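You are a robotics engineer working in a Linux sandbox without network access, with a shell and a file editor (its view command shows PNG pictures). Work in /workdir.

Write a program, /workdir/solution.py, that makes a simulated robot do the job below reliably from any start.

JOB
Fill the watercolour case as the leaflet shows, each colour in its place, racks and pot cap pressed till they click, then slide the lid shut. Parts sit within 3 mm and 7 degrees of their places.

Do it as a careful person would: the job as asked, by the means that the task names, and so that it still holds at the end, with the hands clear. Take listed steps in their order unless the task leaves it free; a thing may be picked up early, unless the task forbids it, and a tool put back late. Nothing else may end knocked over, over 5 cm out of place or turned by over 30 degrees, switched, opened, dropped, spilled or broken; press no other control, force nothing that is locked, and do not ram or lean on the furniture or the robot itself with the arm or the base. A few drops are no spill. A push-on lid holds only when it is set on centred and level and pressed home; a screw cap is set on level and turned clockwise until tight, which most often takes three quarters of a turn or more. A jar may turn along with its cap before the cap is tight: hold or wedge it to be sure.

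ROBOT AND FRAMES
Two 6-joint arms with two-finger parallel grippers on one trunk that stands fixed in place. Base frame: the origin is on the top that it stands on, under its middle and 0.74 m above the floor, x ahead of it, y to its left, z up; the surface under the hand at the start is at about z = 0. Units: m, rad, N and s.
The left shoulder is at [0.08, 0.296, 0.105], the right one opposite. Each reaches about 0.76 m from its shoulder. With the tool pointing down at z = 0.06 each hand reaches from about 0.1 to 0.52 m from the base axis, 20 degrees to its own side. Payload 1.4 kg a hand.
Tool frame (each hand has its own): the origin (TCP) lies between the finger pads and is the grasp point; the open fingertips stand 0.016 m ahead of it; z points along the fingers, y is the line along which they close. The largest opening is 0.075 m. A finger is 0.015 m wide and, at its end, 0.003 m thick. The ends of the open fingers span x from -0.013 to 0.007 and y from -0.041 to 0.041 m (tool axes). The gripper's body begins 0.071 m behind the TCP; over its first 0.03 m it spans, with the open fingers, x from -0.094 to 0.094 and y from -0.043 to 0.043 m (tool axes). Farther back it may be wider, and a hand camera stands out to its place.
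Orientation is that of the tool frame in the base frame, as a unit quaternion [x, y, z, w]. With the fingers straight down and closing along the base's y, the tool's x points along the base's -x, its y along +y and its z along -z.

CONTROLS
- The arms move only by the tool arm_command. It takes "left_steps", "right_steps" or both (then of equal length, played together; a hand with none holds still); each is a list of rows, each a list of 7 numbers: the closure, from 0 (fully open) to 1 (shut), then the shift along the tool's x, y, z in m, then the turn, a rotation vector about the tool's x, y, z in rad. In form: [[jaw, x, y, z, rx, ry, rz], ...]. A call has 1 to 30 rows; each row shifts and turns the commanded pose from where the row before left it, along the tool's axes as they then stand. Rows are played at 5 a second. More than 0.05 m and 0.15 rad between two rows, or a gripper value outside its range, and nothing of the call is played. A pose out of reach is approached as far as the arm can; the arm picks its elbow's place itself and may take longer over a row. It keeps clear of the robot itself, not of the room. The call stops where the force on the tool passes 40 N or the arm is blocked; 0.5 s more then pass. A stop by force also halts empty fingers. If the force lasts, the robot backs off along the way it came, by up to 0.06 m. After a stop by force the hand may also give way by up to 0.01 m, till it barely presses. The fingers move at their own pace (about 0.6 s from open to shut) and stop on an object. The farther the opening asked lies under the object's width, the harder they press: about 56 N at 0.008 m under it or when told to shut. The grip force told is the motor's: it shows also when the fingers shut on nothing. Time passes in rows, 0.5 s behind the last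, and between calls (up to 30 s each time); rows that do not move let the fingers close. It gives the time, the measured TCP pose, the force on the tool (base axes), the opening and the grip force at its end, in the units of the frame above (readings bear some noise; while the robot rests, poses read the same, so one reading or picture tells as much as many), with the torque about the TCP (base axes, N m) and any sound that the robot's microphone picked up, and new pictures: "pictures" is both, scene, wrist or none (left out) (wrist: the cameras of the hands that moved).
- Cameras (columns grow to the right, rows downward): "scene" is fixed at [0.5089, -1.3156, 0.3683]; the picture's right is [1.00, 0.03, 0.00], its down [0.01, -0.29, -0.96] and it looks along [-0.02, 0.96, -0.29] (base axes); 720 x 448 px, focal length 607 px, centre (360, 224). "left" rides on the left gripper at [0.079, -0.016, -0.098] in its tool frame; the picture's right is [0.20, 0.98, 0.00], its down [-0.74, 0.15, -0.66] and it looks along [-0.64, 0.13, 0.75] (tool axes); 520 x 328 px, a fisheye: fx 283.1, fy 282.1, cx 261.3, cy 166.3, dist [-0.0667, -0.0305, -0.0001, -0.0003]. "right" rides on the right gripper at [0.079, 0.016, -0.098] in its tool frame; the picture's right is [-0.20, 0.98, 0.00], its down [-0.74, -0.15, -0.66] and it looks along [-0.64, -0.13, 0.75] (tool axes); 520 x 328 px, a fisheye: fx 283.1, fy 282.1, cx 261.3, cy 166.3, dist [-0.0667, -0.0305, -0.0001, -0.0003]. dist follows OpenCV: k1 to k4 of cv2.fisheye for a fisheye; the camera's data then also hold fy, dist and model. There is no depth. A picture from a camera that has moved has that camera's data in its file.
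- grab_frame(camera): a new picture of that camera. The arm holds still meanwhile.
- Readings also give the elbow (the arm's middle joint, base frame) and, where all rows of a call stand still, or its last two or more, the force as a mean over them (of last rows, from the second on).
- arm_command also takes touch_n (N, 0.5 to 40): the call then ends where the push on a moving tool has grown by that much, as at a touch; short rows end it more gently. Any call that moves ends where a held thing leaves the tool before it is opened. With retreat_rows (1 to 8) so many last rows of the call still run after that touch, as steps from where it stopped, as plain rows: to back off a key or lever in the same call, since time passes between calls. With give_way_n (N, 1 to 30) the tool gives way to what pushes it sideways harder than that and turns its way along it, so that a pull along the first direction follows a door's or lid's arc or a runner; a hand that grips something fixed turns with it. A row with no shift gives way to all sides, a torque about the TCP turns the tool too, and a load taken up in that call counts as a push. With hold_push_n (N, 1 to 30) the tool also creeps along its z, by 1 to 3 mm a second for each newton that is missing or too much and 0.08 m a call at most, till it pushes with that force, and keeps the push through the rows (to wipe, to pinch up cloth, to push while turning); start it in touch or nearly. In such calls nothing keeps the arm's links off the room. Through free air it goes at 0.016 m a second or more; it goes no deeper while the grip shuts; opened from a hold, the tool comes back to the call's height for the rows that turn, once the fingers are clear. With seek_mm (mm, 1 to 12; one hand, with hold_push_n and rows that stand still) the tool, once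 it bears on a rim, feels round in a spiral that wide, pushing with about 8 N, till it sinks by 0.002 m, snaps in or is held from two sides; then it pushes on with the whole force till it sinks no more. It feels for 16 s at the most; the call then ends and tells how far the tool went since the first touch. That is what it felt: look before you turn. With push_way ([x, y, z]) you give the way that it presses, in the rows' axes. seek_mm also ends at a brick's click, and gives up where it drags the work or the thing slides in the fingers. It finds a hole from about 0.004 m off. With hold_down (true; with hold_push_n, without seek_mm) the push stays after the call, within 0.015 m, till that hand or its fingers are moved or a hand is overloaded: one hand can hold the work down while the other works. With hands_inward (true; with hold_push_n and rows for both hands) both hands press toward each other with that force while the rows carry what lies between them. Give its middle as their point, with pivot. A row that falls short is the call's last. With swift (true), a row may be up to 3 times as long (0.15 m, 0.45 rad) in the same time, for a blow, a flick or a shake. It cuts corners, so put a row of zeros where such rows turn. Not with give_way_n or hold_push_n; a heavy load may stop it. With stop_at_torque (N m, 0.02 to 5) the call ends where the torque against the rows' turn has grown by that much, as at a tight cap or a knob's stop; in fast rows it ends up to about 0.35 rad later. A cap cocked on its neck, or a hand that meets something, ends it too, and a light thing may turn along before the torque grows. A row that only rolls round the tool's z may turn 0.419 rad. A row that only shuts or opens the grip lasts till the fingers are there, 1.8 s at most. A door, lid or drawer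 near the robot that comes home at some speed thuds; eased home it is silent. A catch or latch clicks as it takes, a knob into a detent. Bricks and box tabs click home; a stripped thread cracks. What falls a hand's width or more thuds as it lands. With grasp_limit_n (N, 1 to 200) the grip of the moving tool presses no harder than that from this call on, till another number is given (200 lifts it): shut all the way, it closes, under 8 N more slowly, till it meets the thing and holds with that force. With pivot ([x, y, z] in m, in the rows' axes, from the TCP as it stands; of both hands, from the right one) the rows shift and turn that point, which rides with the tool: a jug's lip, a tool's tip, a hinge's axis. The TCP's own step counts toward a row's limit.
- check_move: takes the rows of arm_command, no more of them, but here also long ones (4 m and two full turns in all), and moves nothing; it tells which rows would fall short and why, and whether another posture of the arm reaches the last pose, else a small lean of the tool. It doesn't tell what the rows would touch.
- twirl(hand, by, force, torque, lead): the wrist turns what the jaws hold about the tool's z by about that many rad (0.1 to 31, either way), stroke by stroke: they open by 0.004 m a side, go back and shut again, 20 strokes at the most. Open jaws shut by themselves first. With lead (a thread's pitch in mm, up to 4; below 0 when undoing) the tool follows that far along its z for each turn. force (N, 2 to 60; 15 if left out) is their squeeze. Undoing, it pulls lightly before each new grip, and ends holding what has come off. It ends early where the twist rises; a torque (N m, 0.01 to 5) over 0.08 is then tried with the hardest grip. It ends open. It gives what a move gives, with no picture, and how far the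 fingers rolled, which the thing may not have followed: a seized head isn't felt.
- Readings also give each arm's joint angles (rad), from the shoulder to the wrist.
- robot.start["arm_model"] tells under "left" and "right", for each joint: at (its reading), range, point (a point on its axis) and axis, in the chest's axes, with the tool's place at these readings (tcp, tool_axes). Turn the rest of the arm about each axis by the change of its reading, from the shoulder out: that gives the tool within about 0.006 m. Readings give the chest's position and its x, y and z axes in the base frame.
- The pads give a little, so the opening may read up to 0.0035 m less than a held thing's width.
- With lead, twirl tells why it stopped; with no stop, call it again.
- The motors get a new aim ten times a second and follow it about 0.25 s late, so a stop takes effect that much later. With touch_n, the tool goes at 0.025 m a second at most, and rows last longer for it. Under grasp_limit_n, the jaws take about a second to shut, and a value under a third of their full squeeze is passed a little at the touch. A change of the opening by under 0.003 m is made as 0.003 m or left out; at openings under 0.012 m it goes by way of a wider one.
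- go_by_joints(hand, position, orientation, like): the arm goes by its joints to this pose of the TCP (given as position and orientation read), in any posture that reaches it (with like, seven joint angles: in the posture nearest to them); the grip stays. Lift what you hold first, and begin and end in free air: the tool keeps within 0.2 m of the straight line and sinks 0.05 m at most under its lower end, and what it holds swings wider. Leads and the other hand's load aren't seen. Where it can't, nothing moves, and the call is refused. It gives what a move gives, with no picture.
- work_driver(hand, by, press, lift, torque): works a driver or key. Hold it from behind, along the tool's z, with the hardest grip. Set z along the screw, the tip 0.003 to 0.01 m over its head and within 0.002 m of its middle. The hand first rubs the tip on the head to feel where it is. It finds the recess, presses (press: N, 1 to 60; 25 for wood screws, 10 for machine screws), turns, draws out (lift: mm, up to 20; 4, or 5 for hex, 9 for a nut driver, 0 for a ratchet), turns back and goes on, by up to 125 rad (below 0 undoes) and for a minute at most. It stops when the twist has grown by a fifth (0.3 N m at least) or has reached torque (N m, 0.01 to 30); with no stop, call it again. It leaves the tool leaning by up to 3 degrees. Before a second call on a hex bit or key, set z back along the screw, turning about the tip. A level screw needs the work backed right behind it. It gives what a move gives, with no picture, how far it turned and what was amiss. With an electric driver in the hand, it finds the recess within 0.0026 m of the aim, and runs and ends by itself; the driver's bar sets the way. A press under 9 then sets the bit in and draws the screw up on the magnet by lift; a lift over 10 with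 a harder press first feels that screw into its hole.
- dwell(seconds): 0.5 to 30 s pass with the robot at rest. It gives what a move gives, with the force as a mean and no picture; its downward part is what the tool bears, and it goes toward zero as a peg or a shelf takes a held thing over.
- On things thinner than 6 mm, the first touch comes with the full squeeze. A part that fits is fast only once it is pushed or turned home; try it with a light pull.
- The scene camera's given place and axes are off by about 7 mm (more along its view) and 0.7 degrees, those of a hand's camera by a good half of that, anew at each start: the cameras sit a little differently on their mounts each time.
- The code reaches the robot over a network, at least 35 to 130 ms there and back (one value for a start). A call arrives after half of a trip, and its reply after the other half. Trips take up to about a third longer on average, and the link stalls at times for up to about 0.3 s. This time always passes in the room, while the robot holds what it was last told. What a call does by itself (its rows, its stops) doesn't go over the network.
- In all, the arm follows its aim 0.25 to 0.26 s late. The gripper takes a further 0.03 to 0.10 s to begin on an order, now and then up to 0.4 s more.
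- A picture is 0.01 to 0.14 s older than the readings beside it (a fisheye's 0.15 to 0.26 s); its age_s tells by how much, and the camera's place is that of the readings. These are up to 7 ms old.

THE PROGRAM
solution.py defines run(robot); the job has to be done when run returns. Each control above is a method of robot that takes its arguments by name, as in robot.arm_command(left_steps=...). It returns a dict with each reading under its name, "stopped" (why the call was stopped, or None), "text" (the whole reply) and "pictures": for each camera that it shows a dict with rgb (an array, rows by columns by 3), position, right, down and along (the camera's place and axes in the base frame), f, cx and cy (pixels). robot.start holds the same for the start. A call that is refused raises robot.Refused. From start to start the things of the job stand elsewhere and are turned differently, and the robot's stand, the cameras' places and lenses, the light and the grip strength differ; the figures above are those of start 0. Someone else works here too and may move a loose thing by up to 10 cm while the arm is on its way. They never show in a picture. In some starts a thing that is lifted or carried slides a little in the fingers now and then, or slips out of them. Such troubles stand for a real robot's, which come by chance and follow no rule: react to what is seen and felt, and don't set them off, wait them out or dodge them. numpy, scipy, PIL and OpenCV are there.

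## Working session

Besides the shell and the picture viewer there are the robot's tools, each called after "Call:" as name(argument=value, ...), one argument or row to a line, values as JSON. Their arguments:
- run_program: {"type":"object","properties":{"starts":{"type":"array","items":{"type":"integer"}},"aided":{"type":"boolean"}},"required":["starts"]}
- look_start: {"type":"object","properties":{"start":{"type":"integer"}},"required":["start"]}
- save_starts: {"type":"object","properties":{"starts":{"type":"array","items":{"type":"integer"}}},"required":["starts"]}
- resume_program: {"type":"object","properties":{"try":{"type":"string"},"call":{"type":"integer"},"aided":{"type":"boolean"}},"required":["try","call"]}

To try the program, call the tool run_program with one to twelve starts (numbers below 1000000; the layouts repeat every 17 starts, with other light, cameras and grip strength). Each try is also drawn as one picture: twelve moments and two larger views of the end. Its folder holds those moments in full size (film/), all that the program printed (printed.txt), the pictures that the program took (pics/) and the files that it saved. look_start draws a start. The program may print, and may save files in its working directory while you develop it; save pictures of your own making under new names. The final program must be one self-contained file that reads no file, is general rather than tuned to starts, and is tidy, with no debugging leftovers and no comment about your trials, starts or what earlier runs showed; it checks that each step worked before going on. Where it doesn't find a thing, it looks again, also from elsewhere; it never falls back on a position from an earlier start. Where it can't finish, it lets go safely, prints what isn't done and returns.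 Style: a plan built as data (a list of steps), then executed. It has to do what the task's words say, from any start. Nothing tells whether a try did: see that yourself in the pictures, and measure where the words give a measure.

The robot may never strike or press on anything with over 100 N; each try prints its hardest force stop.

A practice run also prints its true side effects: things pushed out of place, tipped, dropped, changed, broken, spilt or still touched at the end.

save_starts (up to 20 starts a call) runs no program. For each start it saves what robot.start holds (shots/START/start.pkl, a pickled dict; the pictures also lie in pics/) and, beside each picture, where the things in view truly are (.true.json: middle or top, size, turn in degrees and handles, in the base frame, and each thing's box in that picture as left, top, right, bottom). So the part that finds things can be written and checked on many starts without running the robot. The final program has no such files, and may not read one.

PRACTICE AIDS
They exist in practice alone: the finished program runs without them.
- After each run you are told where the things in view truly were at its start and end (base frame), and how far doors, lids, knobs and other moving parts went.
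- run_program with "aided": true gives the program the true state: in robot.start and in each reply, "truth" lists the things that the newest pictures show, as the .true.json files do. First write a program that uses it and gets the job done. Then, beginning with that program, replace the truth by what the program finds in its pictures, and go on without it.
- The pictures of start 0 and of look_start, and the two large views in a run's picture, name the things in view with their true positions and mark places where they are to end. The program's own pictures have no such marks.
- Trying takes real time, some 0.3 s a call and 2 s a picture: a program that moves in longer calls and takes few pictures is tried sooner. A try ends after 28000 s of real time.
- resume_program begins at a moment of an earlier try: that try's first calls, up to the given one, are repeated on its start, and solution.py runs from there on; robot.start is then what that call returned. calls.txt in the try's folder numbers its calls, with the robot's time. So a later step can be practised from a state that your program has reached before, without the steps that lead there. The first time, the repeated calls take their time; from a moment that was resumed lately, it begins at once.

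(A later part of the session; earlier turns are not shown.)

```bash
cd /workdir && sed -i 's/for s in sits\]\[-1\])/for s in sits][-1:])/' t185.py && python3 t185.py | cut -c1-190
```

```text
071 212 1 [5653.7 965.1 1024.1 | 323.1 111.0 154.8] release [-7.2 19.7 51.3 | -29.6 -0.5 -1.2] []
071 213 1 [-267.2 426.8 3027.6 | -15.4 55.7 154.8] release [-3.8 0.5 2.1 | -29.8 -1.1 0.4] [['[0.59, 0.46]', '[-2.  -0.1  1. ]']]
071 214 1 [779.3 787.6 3883.2 | 44.6 57.1 211.3] release [-0.7 0.2 2.1 | 0.2 -1.4 0.4] [['[0.54, 0.59]', '[ 1.6 -1.7 -0.4]']]
071 216 1 [3342.0 -330.4 6715.8 | 191.4 7.0 415.7] release [-1.7 -0.0 4.4 | -29.8 -1.6 0.1] [['[0.69, 0.48]', '[ 0.5 -1.7 -0.4]']]
071 217 1 [187.3 -104.1 3768.7 | 10.6 22.2 184.4] release [-2.5 -0.6 8.3 | -30.5 -1.9 0.2] [['[0.77, 0.72]', '[0.6 0.8 0.8]']]
071 218 1 [2817.1 329.6 5334.0 | 160.1 17.5 449.0] release [0.6 0.4 6.5 | 30.1 -1.8 0.5] [['[0.6, 0.48]', '[ 3.  -2.   2.2]']]
071 219 1 [1246.2 138.3 3668.8 | 71.3 12.8 177.2] release [-3.8 -0.1 4.0 | 0.3 -1.3 0.2] [['[0.43, 0.46]', '[-1.5  0.5  0.3]']]
071 220 3 [2634.4 -1053.1 10113.3 | 150.8 -67.8 616.8] release [1.6 1.4 13.0 | -3.5 -1.2 0.2] [['[0.61, 0.57]', '[ 0.9 -0.3  1.3]']]
071 221 1 [539.1 634.4 4433.4 | 30.9 39.4 241.6] release [-3.2 -0.3 1.2 | 0.4 -1.4 0.3] [['[0.49, 0.57]', '[-1.4 -1.1  0.6]']]
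071 222 1 [691.0 25.4 3139.4 | 39.5 27.6 185.4] release [-2.5 1.0 1.4 | 0.2 -0.9 0.5] [['[0.48, 0.51]', '[-1.6  0.6 -0. ]']]
071 223 1 [1703.1 169.7 3799.0 | 97.5 36.8 194.4] release [-2.9 0.6 1.9 | -30.3 -1.7 -0.1] [['[0.76, 0.5]', '[ 1.1 -0.9  2.3]']]
076 224 1 [1458.0 450.5 3157.3 | 83.5 49.0 178.8] release [-0.3 -0.1 1.0 | -30.4 -2.0 0.7] [['[0.64, 0.42]', '[ 2.   1.9 -2.1]']]
076 225 1 [4380.8 496.7 2890.2 | 250.1 65.4 276.2] release [-1.3 -0.2 4.0 | -29.5 -1.7 0.4] [['[0.66, 0.56]', '[ 0.6 -1.7  0.4]']]
076 226 3 [630.4 -236.8 3059.5 | 36.1 -22.4 185.8] release [-2.1 1.6 2.8 | -0.4 -1.7 0.9] [['[0.59, 0.45]', '[-0.9 -0.3 -0.4]']]
076 227 1 [7768.2 594.4 9241.6 | 443.9 25.8 668.0] release [-0.6 0.4 8.4 | -0.1 -1.7 0.0] [['[0.52, 0.54]', '[1.1 0.4 1.2]']]
079 228 1 [662.8 -892.0 2759.5 | 38.0 -65.9 170.1] release [-2.7 -0.7 3.1 | 29.4 -2.3 -0.0] [['[0.4, 0.37]', '[0.7 1.1 2.1]']]
079 229 2 [3726.9 -1400.5 5403.6 | 212.8 18.6 347.5] release [-1.1 -1.9 9.0 | -31.0 -2.4 1.2] [['[0.72, 0.59]', '[ 0.9 -0.8  1.8]']]
079 230 1 [2337.5 452.3 3749.0 | 133.3 84.7 294.2] release [-2.2 -0.9 2.5 | -30.3 -1.6 -0.1] [['[0.71, 0.57]', '[-0.1 -0.7 -0.4]']]
079 231 1 [-267.4 -840.7 5075.9 | -15.5 -40.5 241.5] release [-2.5 0.9 6.4 | -2.9 -1.0 -0.0] [['[0.65, 0.72, 0.74]', '[0.3 0.8 7.9]']]
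079 232 1 [4821.6 -172.4 6176.9 | 276.0 -19.1 420.4] release [-1.9 -0.9 3.7 | 30.3 -2.5 0.3] [['[0.71, 0.62]', '[1.7 0.2 0.9]']]
079 233 1 [1796.4 -192.2 2825.0 | 102.9 4.1 169.2] release [-1.6 0.1 1.5 | 0.2 -1.5 0.5] [['[0.5, 0.51]', '[-0.1 -2.2  0.8]']]
079 234 4 [1357.6 -1035.6 5395.2 | 77.6 -20.5 283.8] release [-0.4 -1.4 8.4 | -30.2 -2.0 0.3] [['[0.82, 0.74]', '[1.2 1.1 1.4]']]
079 235 1 [-193.9 19.5 2824.9 | -11.1 -15.4 158.7] release [-3.4 0.2 3.3 | 29.9 -1.0 0.1] [['[0.69, 0.89]', '[ 0.1  0.5 -0.1]']]
079 236 1 [952.1 340.5 4377.1 | 54.5 47.3 229.9] release [-3.8 0.1 4.2 | 0.3 -1.3 0.4] [['[0.51, 0.66]', '[-1.4  0.5 -1.1]']]
079 237 1 [2380.7 191.9 3558.8 | 136.4 33.1 200.0] release [-1.7 -0.6 3.4 | 0.3 -1.5 0.2] [['[0.45, 0.69]', '[-2.1  0.   1.2]']]
079 238 2 [742.0 855.0 4141.7 | 42.5 66.6 224.1] release [-0.2 0.5 3.2 | 0.4 -1.6 0.5] [['[0.62, 0.66]', '[-1.1 -1.1  0.2]']]
```

```bash
cd /workdir && python3 sh.py 081_start242 721 741 2 1.5; cat runs/081_start242/pics/721_right.json | head -c 600; sed -n 676,700p runs/081_start242/calls.txt | tr '\n' ';'
```

```text
[721, 730, 732, 738, 741]
{"position": [0.2446, -0.1531, 0.1747], "right": [-0.3794, 0.9248, -0.028], "down": [0.6924, 0.3039, 0.6544], "along": [0.6137, 0.2289, -0.7556], "f": 283.1, "cx": 261.3, "cy": 166.3, "fy": 282.1, "dist": [-0.0667, -0.0305, -0.0001, -0.0003], "model": "fisheye", "age_s": 0.22}676 1193.0 s grab_frame;677 1195.1 s arm_command;678 1197.2 s arm_command;679 1198.2 s arm_command;680 1199.4 s arm_command;681 1201.7 s arm_command;682 1201.8 s grab_frame;683 1202.6 s go_by_joints;684 1205.6 s arm_command;685 1205.7 s grab_frame;686 1210.0 s go_by_joints;687 1216.6 s arm_command;688 1218.8 s arm_command;689 1218.9 s grab_frame;690 1221.5 s arm_command;691 1222.7 s arm_command;692 1229.3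 s arm_command;693 1235.8 s arm_command;694 1242.4 s arm_command;695 1248.2 s arm_command;696 1249.1 s arm_command;697 1250.7 s arm_command;698 1254.9 s arm_command;699 1254.9 s grab_frame;700 1257.3 s go_by_joints;
```

View /workdir/pics/a.png

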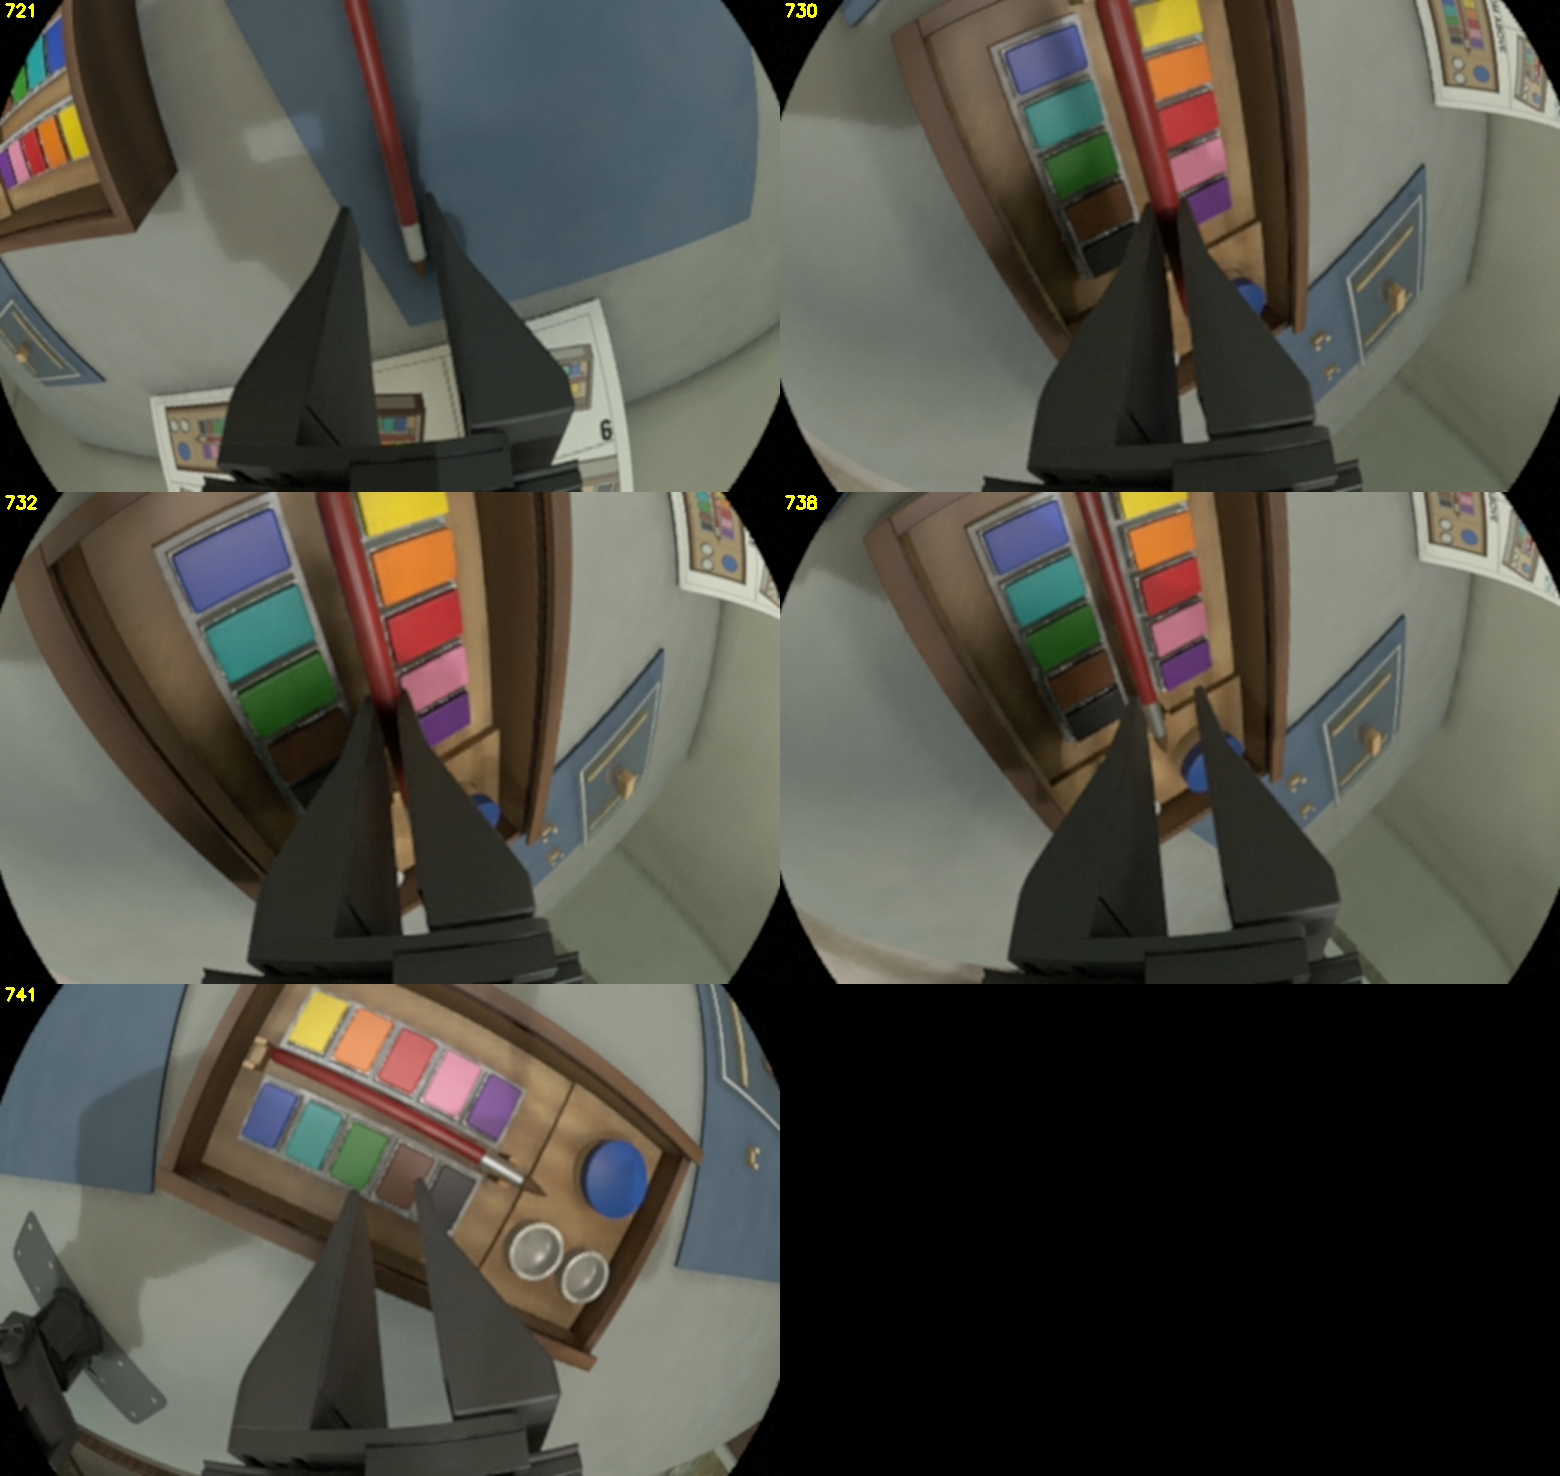

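```bash
cd /workdir && cat > pv.py <<'E'
from dl import *
import json
from PIL import Image
np.set_printoptions(precision=1,suppress=True,linewidth=200)
def pic(run,n):
    p=glob.glob(rundir(run)+'/pics/%03d_*.png'%n)[0]
    v=View(dict(json.load(open(p[:-3]+'json')),rgb=np.array(Image.open(p).convert('RGB')))); v.balance(grey_gain(v.rgb,~v.blocked)); v.name=p.split('_')[-1][:-4]
    v.tool=v.T@inv(MOUNTS[v.name]); return v
_w=loadck('079_start239','s0'); MOUNTS={a.name:a.nominal_mount for a in _w.arms}
E
cat > t186.py <<'E'
from pv import *
C=flat(.37,-.366,-62*DEG)
for n in (730,732,738,741):
    v=pic('081_start242',n)
    t=inv(C)@v.tool
    print(n,'pad in case',apply(t,PAD)/MM,'tool z',np.round(t[:3,2],2).tolist(),'hover back',-HOVER*unit(UP-t[:3,2])/MM)
E
python3 t186.py
```

```text
730 pad in case [-37.7 -13.9  81.5] tool z [0.01, 0.49, -0.87] hover back [  0.2  13.8 -53.2]
732 pad in case [-29.6   2.3  41.1] tool z [0.11, 0.48, -0.87] hover back [  3.3  13.7 -53.2]
738 pad in case [-37.1 -12.3  87.1] tool z [0.18, 0.5, -0.85] hover back [  5.1  14.2 -52.9]
741 pad in case [-27.3 -26.5  97.4] tool z [-0.14, 0.37, -0.92] hover back [ -4.   10.5 -53.8]
```

```bash
cd /workdir && ls runs/081_start245/pics | grep png | sort -n | tail -32 | tr '\n' ' '; tail -130 runs/081_start245/calls.txt | awk '{printf "%s:%s ",$1,substr($4,1,2)}'; python3 sh.py 081_start245 880 1100 5 0.6
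```

```text
859_left.png 861_left.png 866_left.png 868_left.png 884_left.png 886_left.png 899_left.png 902_left.png 917_left.png 919_left.png 935_left.png 939_left.png 942_left.png 949_left.png 952_left.png 956_left.png 960_left.png 963_left.png 966_left.png 969_left.png 972_left.png 975_left.png 978_left.png 981_left.png 1025_left.png 1028_left.png 1031_left.png 1034_left.png 1037_left.png 1040_left.png 1044_left.png 1051_left.png 862:ar 863:ar 864:ar 865:ar 866:ar 867:ar 868:ar 869:ar 870:ar 871:ar 872:gr 873:ar 874:go 875:ar 876:gr 877:go 878:ar 879:gr 880:go 881:ar 882:go 883:ar 884:go 885:ar 886:gr 887:go 888:ar 889:gr 890:go 891:ar 892:ar 893:gr 894:go 895:ar 896:ar 897:gr 898:go 899:ar 900:gr 901:go 902:ar 903:gr 904:go 905:ar 906:gr 907:go 908:ar 909:gr 910:go 911:ar 912:gr 913:go 914:ar 915:gr 916:go 917:ar 918:gr 919:go 920:ar 921:go 922:ar 923:go 924:ar 925:go 926:ar 927:go 928:ar 929:go 930:ar 931:go 932:ar 933:go 934:ar 935:go 936:ar 937:go 938:ar 939:go 940:ar 941:go 942:ar 943:go 944:ar 945:go 946:ar 947:go 948:ar 949:go 950:ar 951:go 952:ar 953:go 954:ar 955:go 956:ar 957:go 958:ar 959:go 960:ar 961:gr 962:go 963:ar 964:gr 965:go 966:ar 967:gr 968:go 969:ar 970:gr 971:go 972:ar 973:gr 974:go 975:ar 976:gr 977:go 978:ar 979:ar 980:gr 981:ar 982:ar 983:ar 984:ar 985:ar 986:ar 987:gr 988:go 989:ar 990:go 991:ar [884, 886, 899, 902, 917, 919, 935, 939, 942, 949, 952, 956, 960, 963, 966, 969, 972, 975, 978, 981, 1025, 1028, 1031, 1034, 1037, 1040, 1044, 1051]
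```

View /workdir/runs/081_start245/film.png

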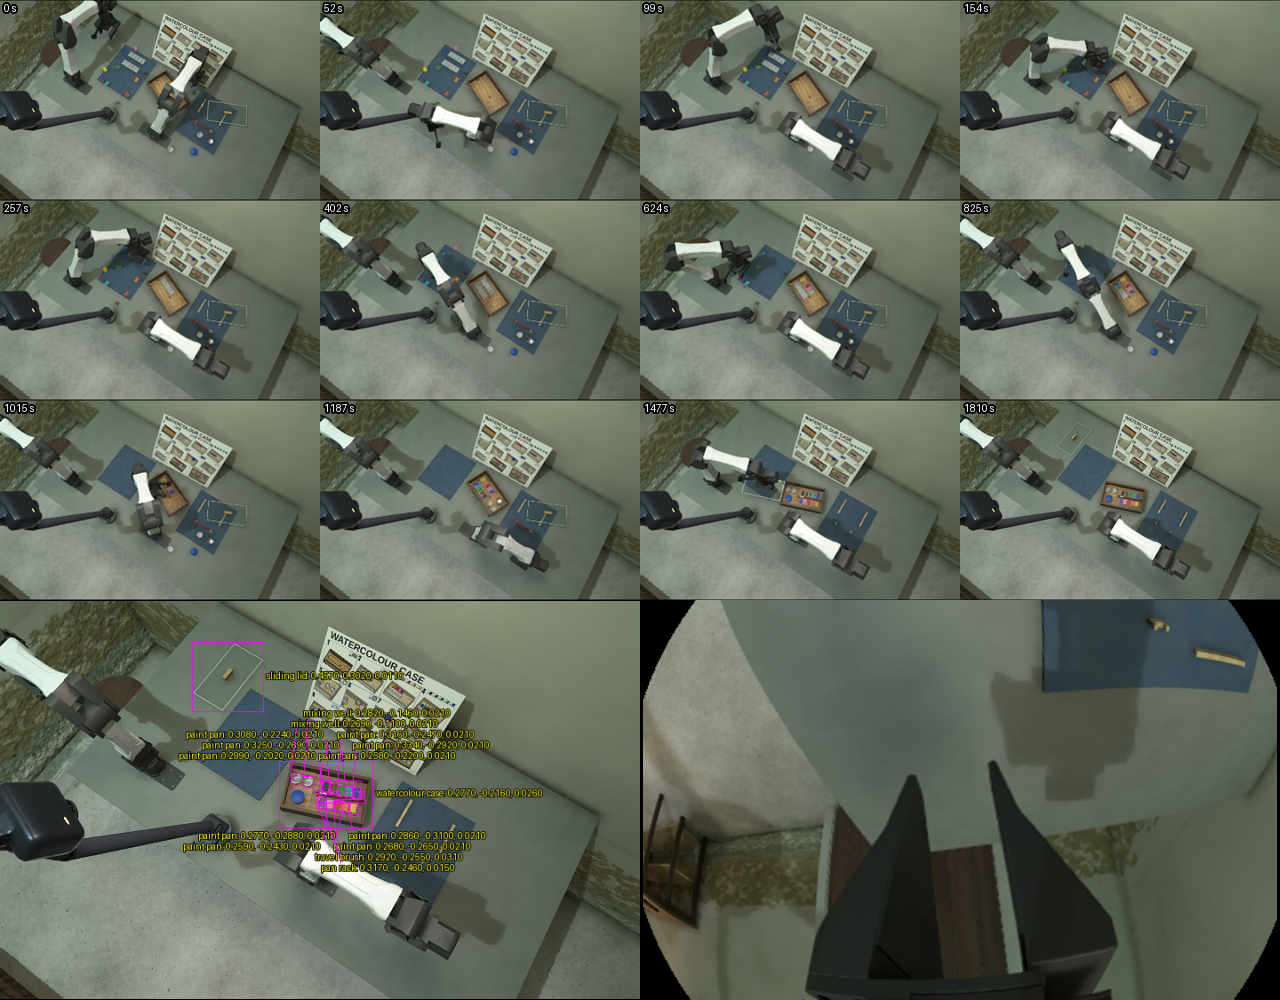

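View /workdir/pics/a.png

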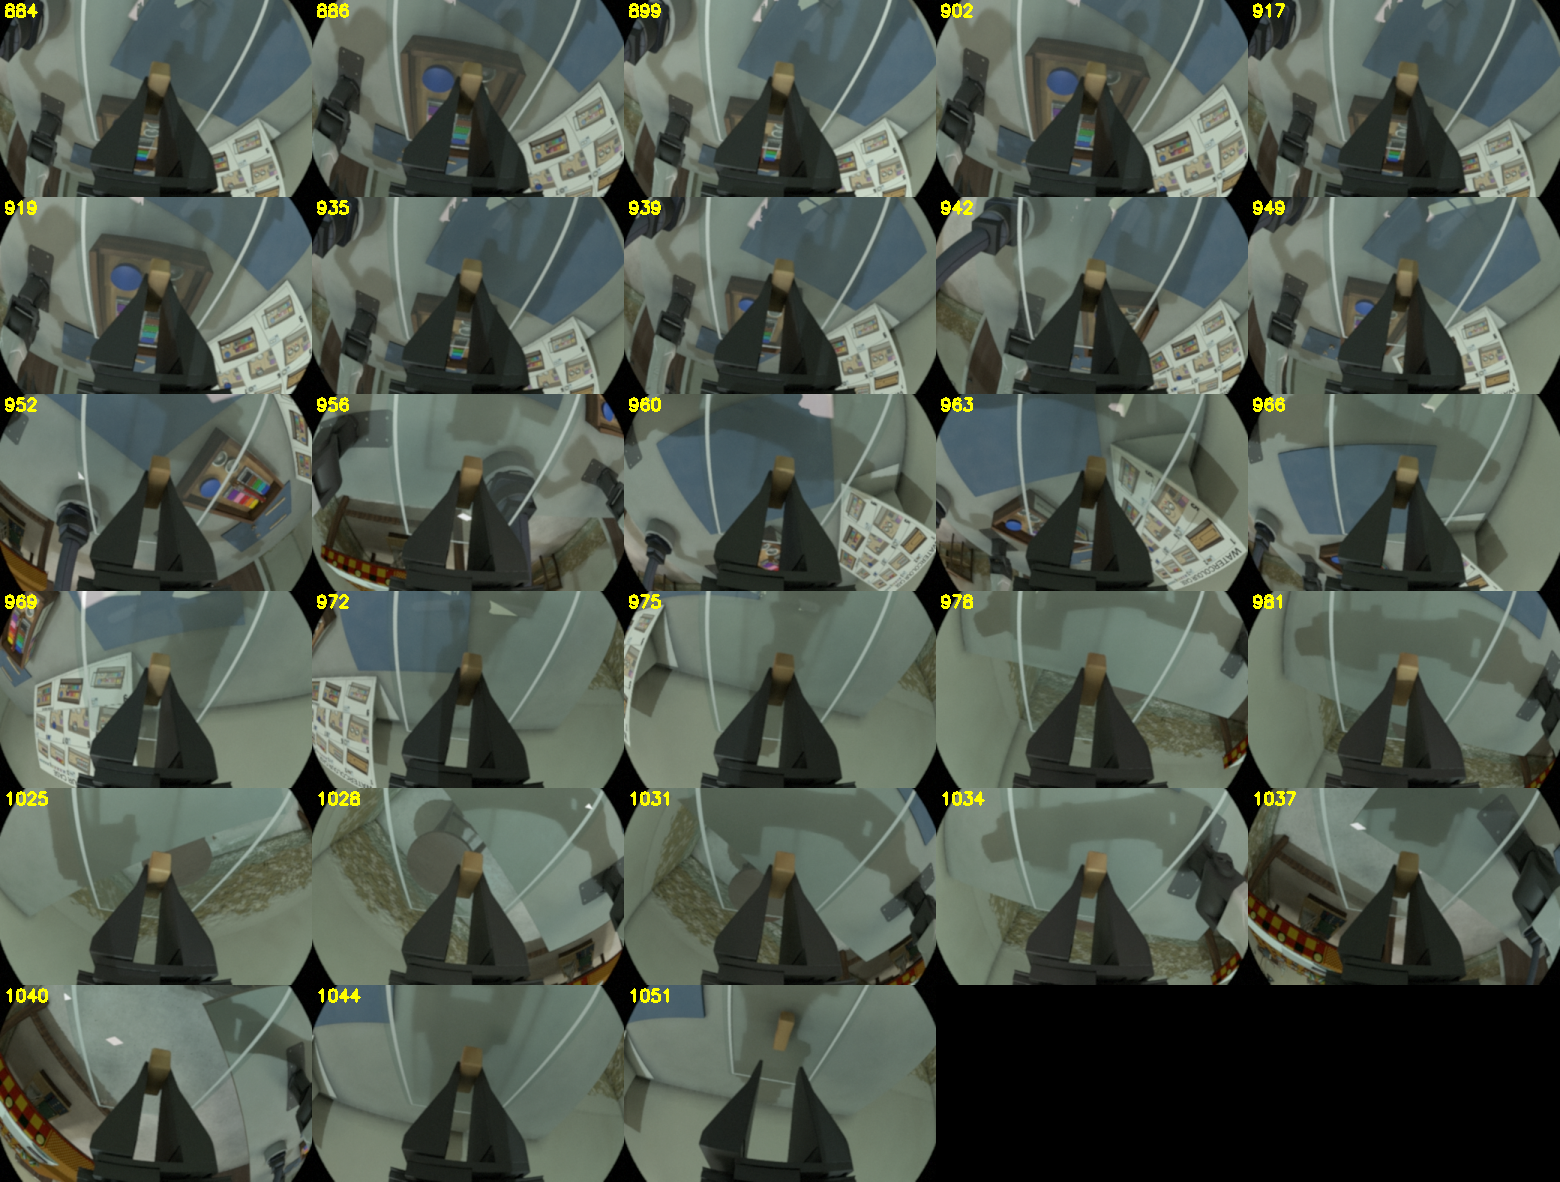

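```bash
cd /workdir && grep -h "leant on" runs/0[67]*/notes.txt | grep ">>" | sed 's/^[0-9]* *>> //' | cut -c1-170 | sed 's/[0-9]\+ N/N/' | sort | uniq -c | sort -rn | head; grep -l "leant on" runs/0[67]*/notes.txt; awk '$1>=793 && $1<=803' runs/079_start229/notes.txt | cut -c1-200; sed -n 918,962p runs/081_start245/calls.txt | awk '{printf "%s:%s %s ",$1,$2,substr($4,1,2)}'; cat > t187.py <<'E'
from pv import *
for n in (935,939,942,949,975,978,981,1025,1028,1031,1034,1037,1040,1044):
    v=pic('081_start245',n); print(n,v.tool[:3,3]/MM,np.round(v.tool[:3,2],2).tolist())
E
python3 t187.py
```

```text
      3 the right forearm leant on something, up to N
      2 the right upper arm leant on something, up to N
      2 the left forearm leant on something, up to N | stops so far: 4 | stopped in row 3 (left hand): the arm was blocked; the commanded pose is now the measured one
      2 the left forearm leant on something, up to N | stops so far: 2 | stopped in row 3 (left hand): the arm was blocked; the commanded pose is now the measured one
      1 the left forearm leant on something, up to N | stops so far: 5 | stopped in row 3 (left hand): the arm was blocked; the commanded pose is now the measured one
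      1 the left forearm leant on something, up to N | stops so far: 5
      1 the left forearm leant on something, up to N | stops so far: 3 | stopped in row 7 (left hand): the arm was blocked; the commanded pose is now the measured one
      1 the left forearm leant on something, up to N | stops so far: 3 | stopped in row 3 (left hand): the arm was blocked; the commanded pose is now the measured one
      1 the left forearm leant on something, up to N | stops so far: 3
      1 the left forearm leant on something, up to N | stops so far: 1 | stopped in row 18 (left hand): the arm was blocked; the commanded pose is now the measured one
runs/063_start73/notes.txt
runs/069_start205/notes.txt
runs/069_start210/notes.txt
runs/079_start229/notes.txt
runs/079_start239/notes.txt
793 lead [140.   73.8  -4. ] [139.9  71.9  -4.8] None [ 0.   3.1 -0.4]
795 EXC 
795 TROUBLE lid the lid would not enter its grooves t2 1223s
798   >> the right upper arm leant on something, up to 6 N
798 EXC 
798 TROUBLE lid the right arm was held up: it leant on something t3 1227s
799   >> the right upper arm leant on something, up to 5 N
918:1707.5 gr 919:1708.3 go 920:1711.9 ar 921:1712.7 go 922:1714.5 ar 923:1715.6 go 924:1717.0 ar 925:1717.8 go 926:1719.5 ar 927:1720.6 go 928:1722.1 ar 929:1722.8 go 930:1724.6 ar 931:1725.7 go 932:1727.2 ar 933:1727.9 go 934:1729.7 ar 935:1731.0 go 936:1732.6 ar 937:1733.4 go 938:1735.2 ar 939:1736.2 go 940:1737.7 ar 941:1738.4 go 942:1740.2 ar 943:1741.3 go 944:1742.9 ar 945:1743.7 go 946:1745.5 ar 947:1746.5 go 948:1748.2 ar 949:1749.0 go 950:1750.7 ar 951:1751.8 go 952:1753.3 ar 953:1754.0 go 954:1755.8 ar 955:1756.9 go 956:1758.3 ar 957:1759.1 go 958:1760.8 ar 959:1761.9 go 960:1764.0 ar 961:1764.0 gr 962:1764.7 go 935 [180.   41.2 123.5] [-0.05, -0.15, -0.99]
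939 [182.8  53.4 167.6] [-0.05, -0.17, -0.98]
942 [133.8  33.7 163.8] [-0.12, -0.16, -0.98]
949 [161.2  42.5 161.3] [0.06, -0.11, -0.99]
975 [455.7 268.9 164.5] [0.18, -0.16, -0.97]
978 [357.3 376.7 165.3] [0.1, 0.08, -0.99]
981 [378.8 313.9 178.2] [0.16, -0.15, -0.98]
1025 [139.7 448.4 152.4] [0.05, 0.09, -0.99]
1028 [298.7 512.3 174.6] [0.18, 0.02, -0.98]
1031 [357.2 427.  173.9] [0.18, -0.06, -0.98]
1034 [251.7 306.8 162.9] [0.11, -0.11, -0.99]
1037 [-31.6 472.1 152.2] [-0.08, 0.03, -1.0]
1040 [-164.8  532.8  174.3] [-0.05, 0.17, -0.98]
1044 [456.9 303.1  80.6] [0.09, -0.09, -0.99]
```

```bash
cd /workdir && ls runs/081_start250/pics | grep -c png; ls runs/081_start250/pics | grep png | sort -n | awk -F_ '{printf "%s ",$1}' | tr ' ' '\n' | awk 'NR%12==0{printf "%s ",$1}'; python3 sh.py 081_start250 1300 3100 7 0.43 8
```

```text
775
040 086 156 224 268 315 362 404 457 499 553 601 651 693 734 792 846 893 954 991 1031 1068 1108 1146 1185 1223 1261 1297 1338 1379 1416 1453 1489 1527 1566 1604 1641 1683 1720 1760 1798 1843 1900 1969 2010 2072 2138 2175 2241 2283 2345 2411 2449 2516 2558 2620 2687 2724 2791 2834 2896 2946 2999 3041 [1300, 1329, 1353, 1382, 1407, 1431, 1456, 1480, 1505, 1530, 1557, 1582, 1607, 1632, 1657, 1686, 1711, 1735, 1763, 1789, 1817, 1850, 1885, 1922, 1972, 1995, 2051, 2075, 2104, 2153, 2177, 2232, 2256, 2286, 2336, 2359, 2414, 2439, 2470, 2519, 2543, 2599, 2623, 2653, 2702, 2727, 2782, 2806, 2837, 2887, 2911, 2957, 2990, 3019, 3044]
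```

View /workdir/pics/a.png

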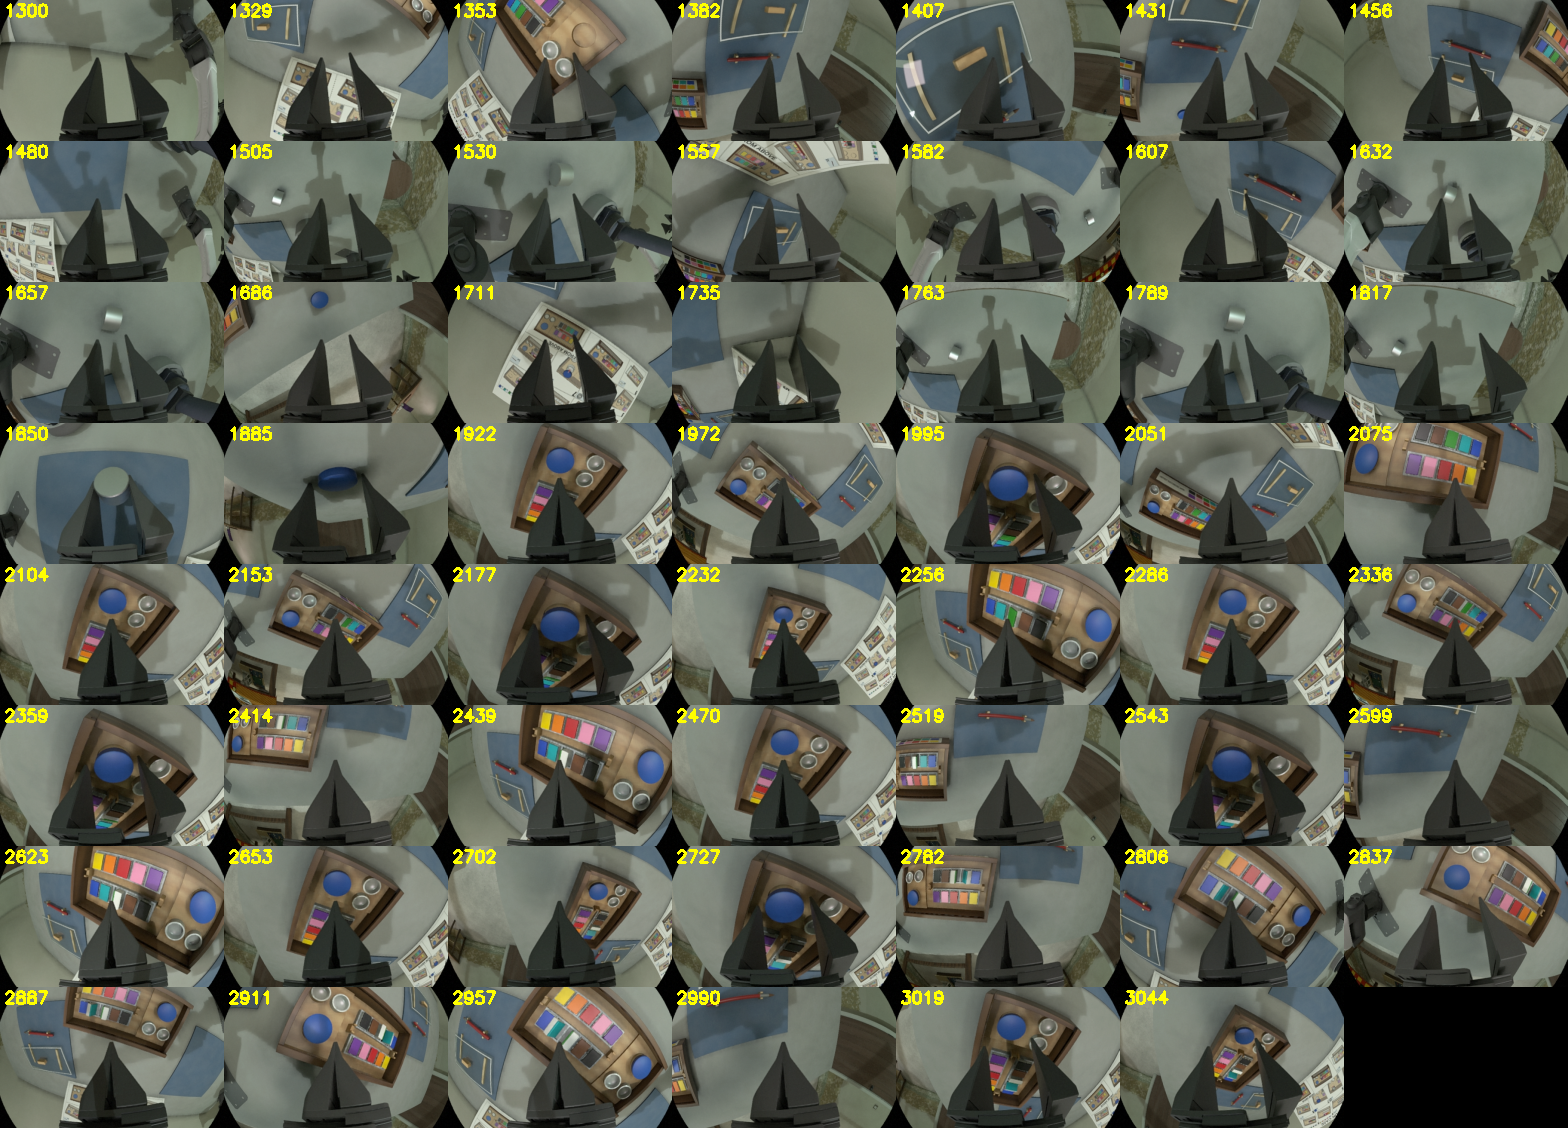

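```bash
cd /workdir && python3 sh.py 081_start250 1817 1905 4 0.75
```

```text
[1817, 1820, 1827, 1830, 1834, 1837, 1840, 1843, 1850, 1857, 1860, 1863, 1869, 1876, 1879, 1882, 1885, 1890, 1897, 1900, 1903]
```

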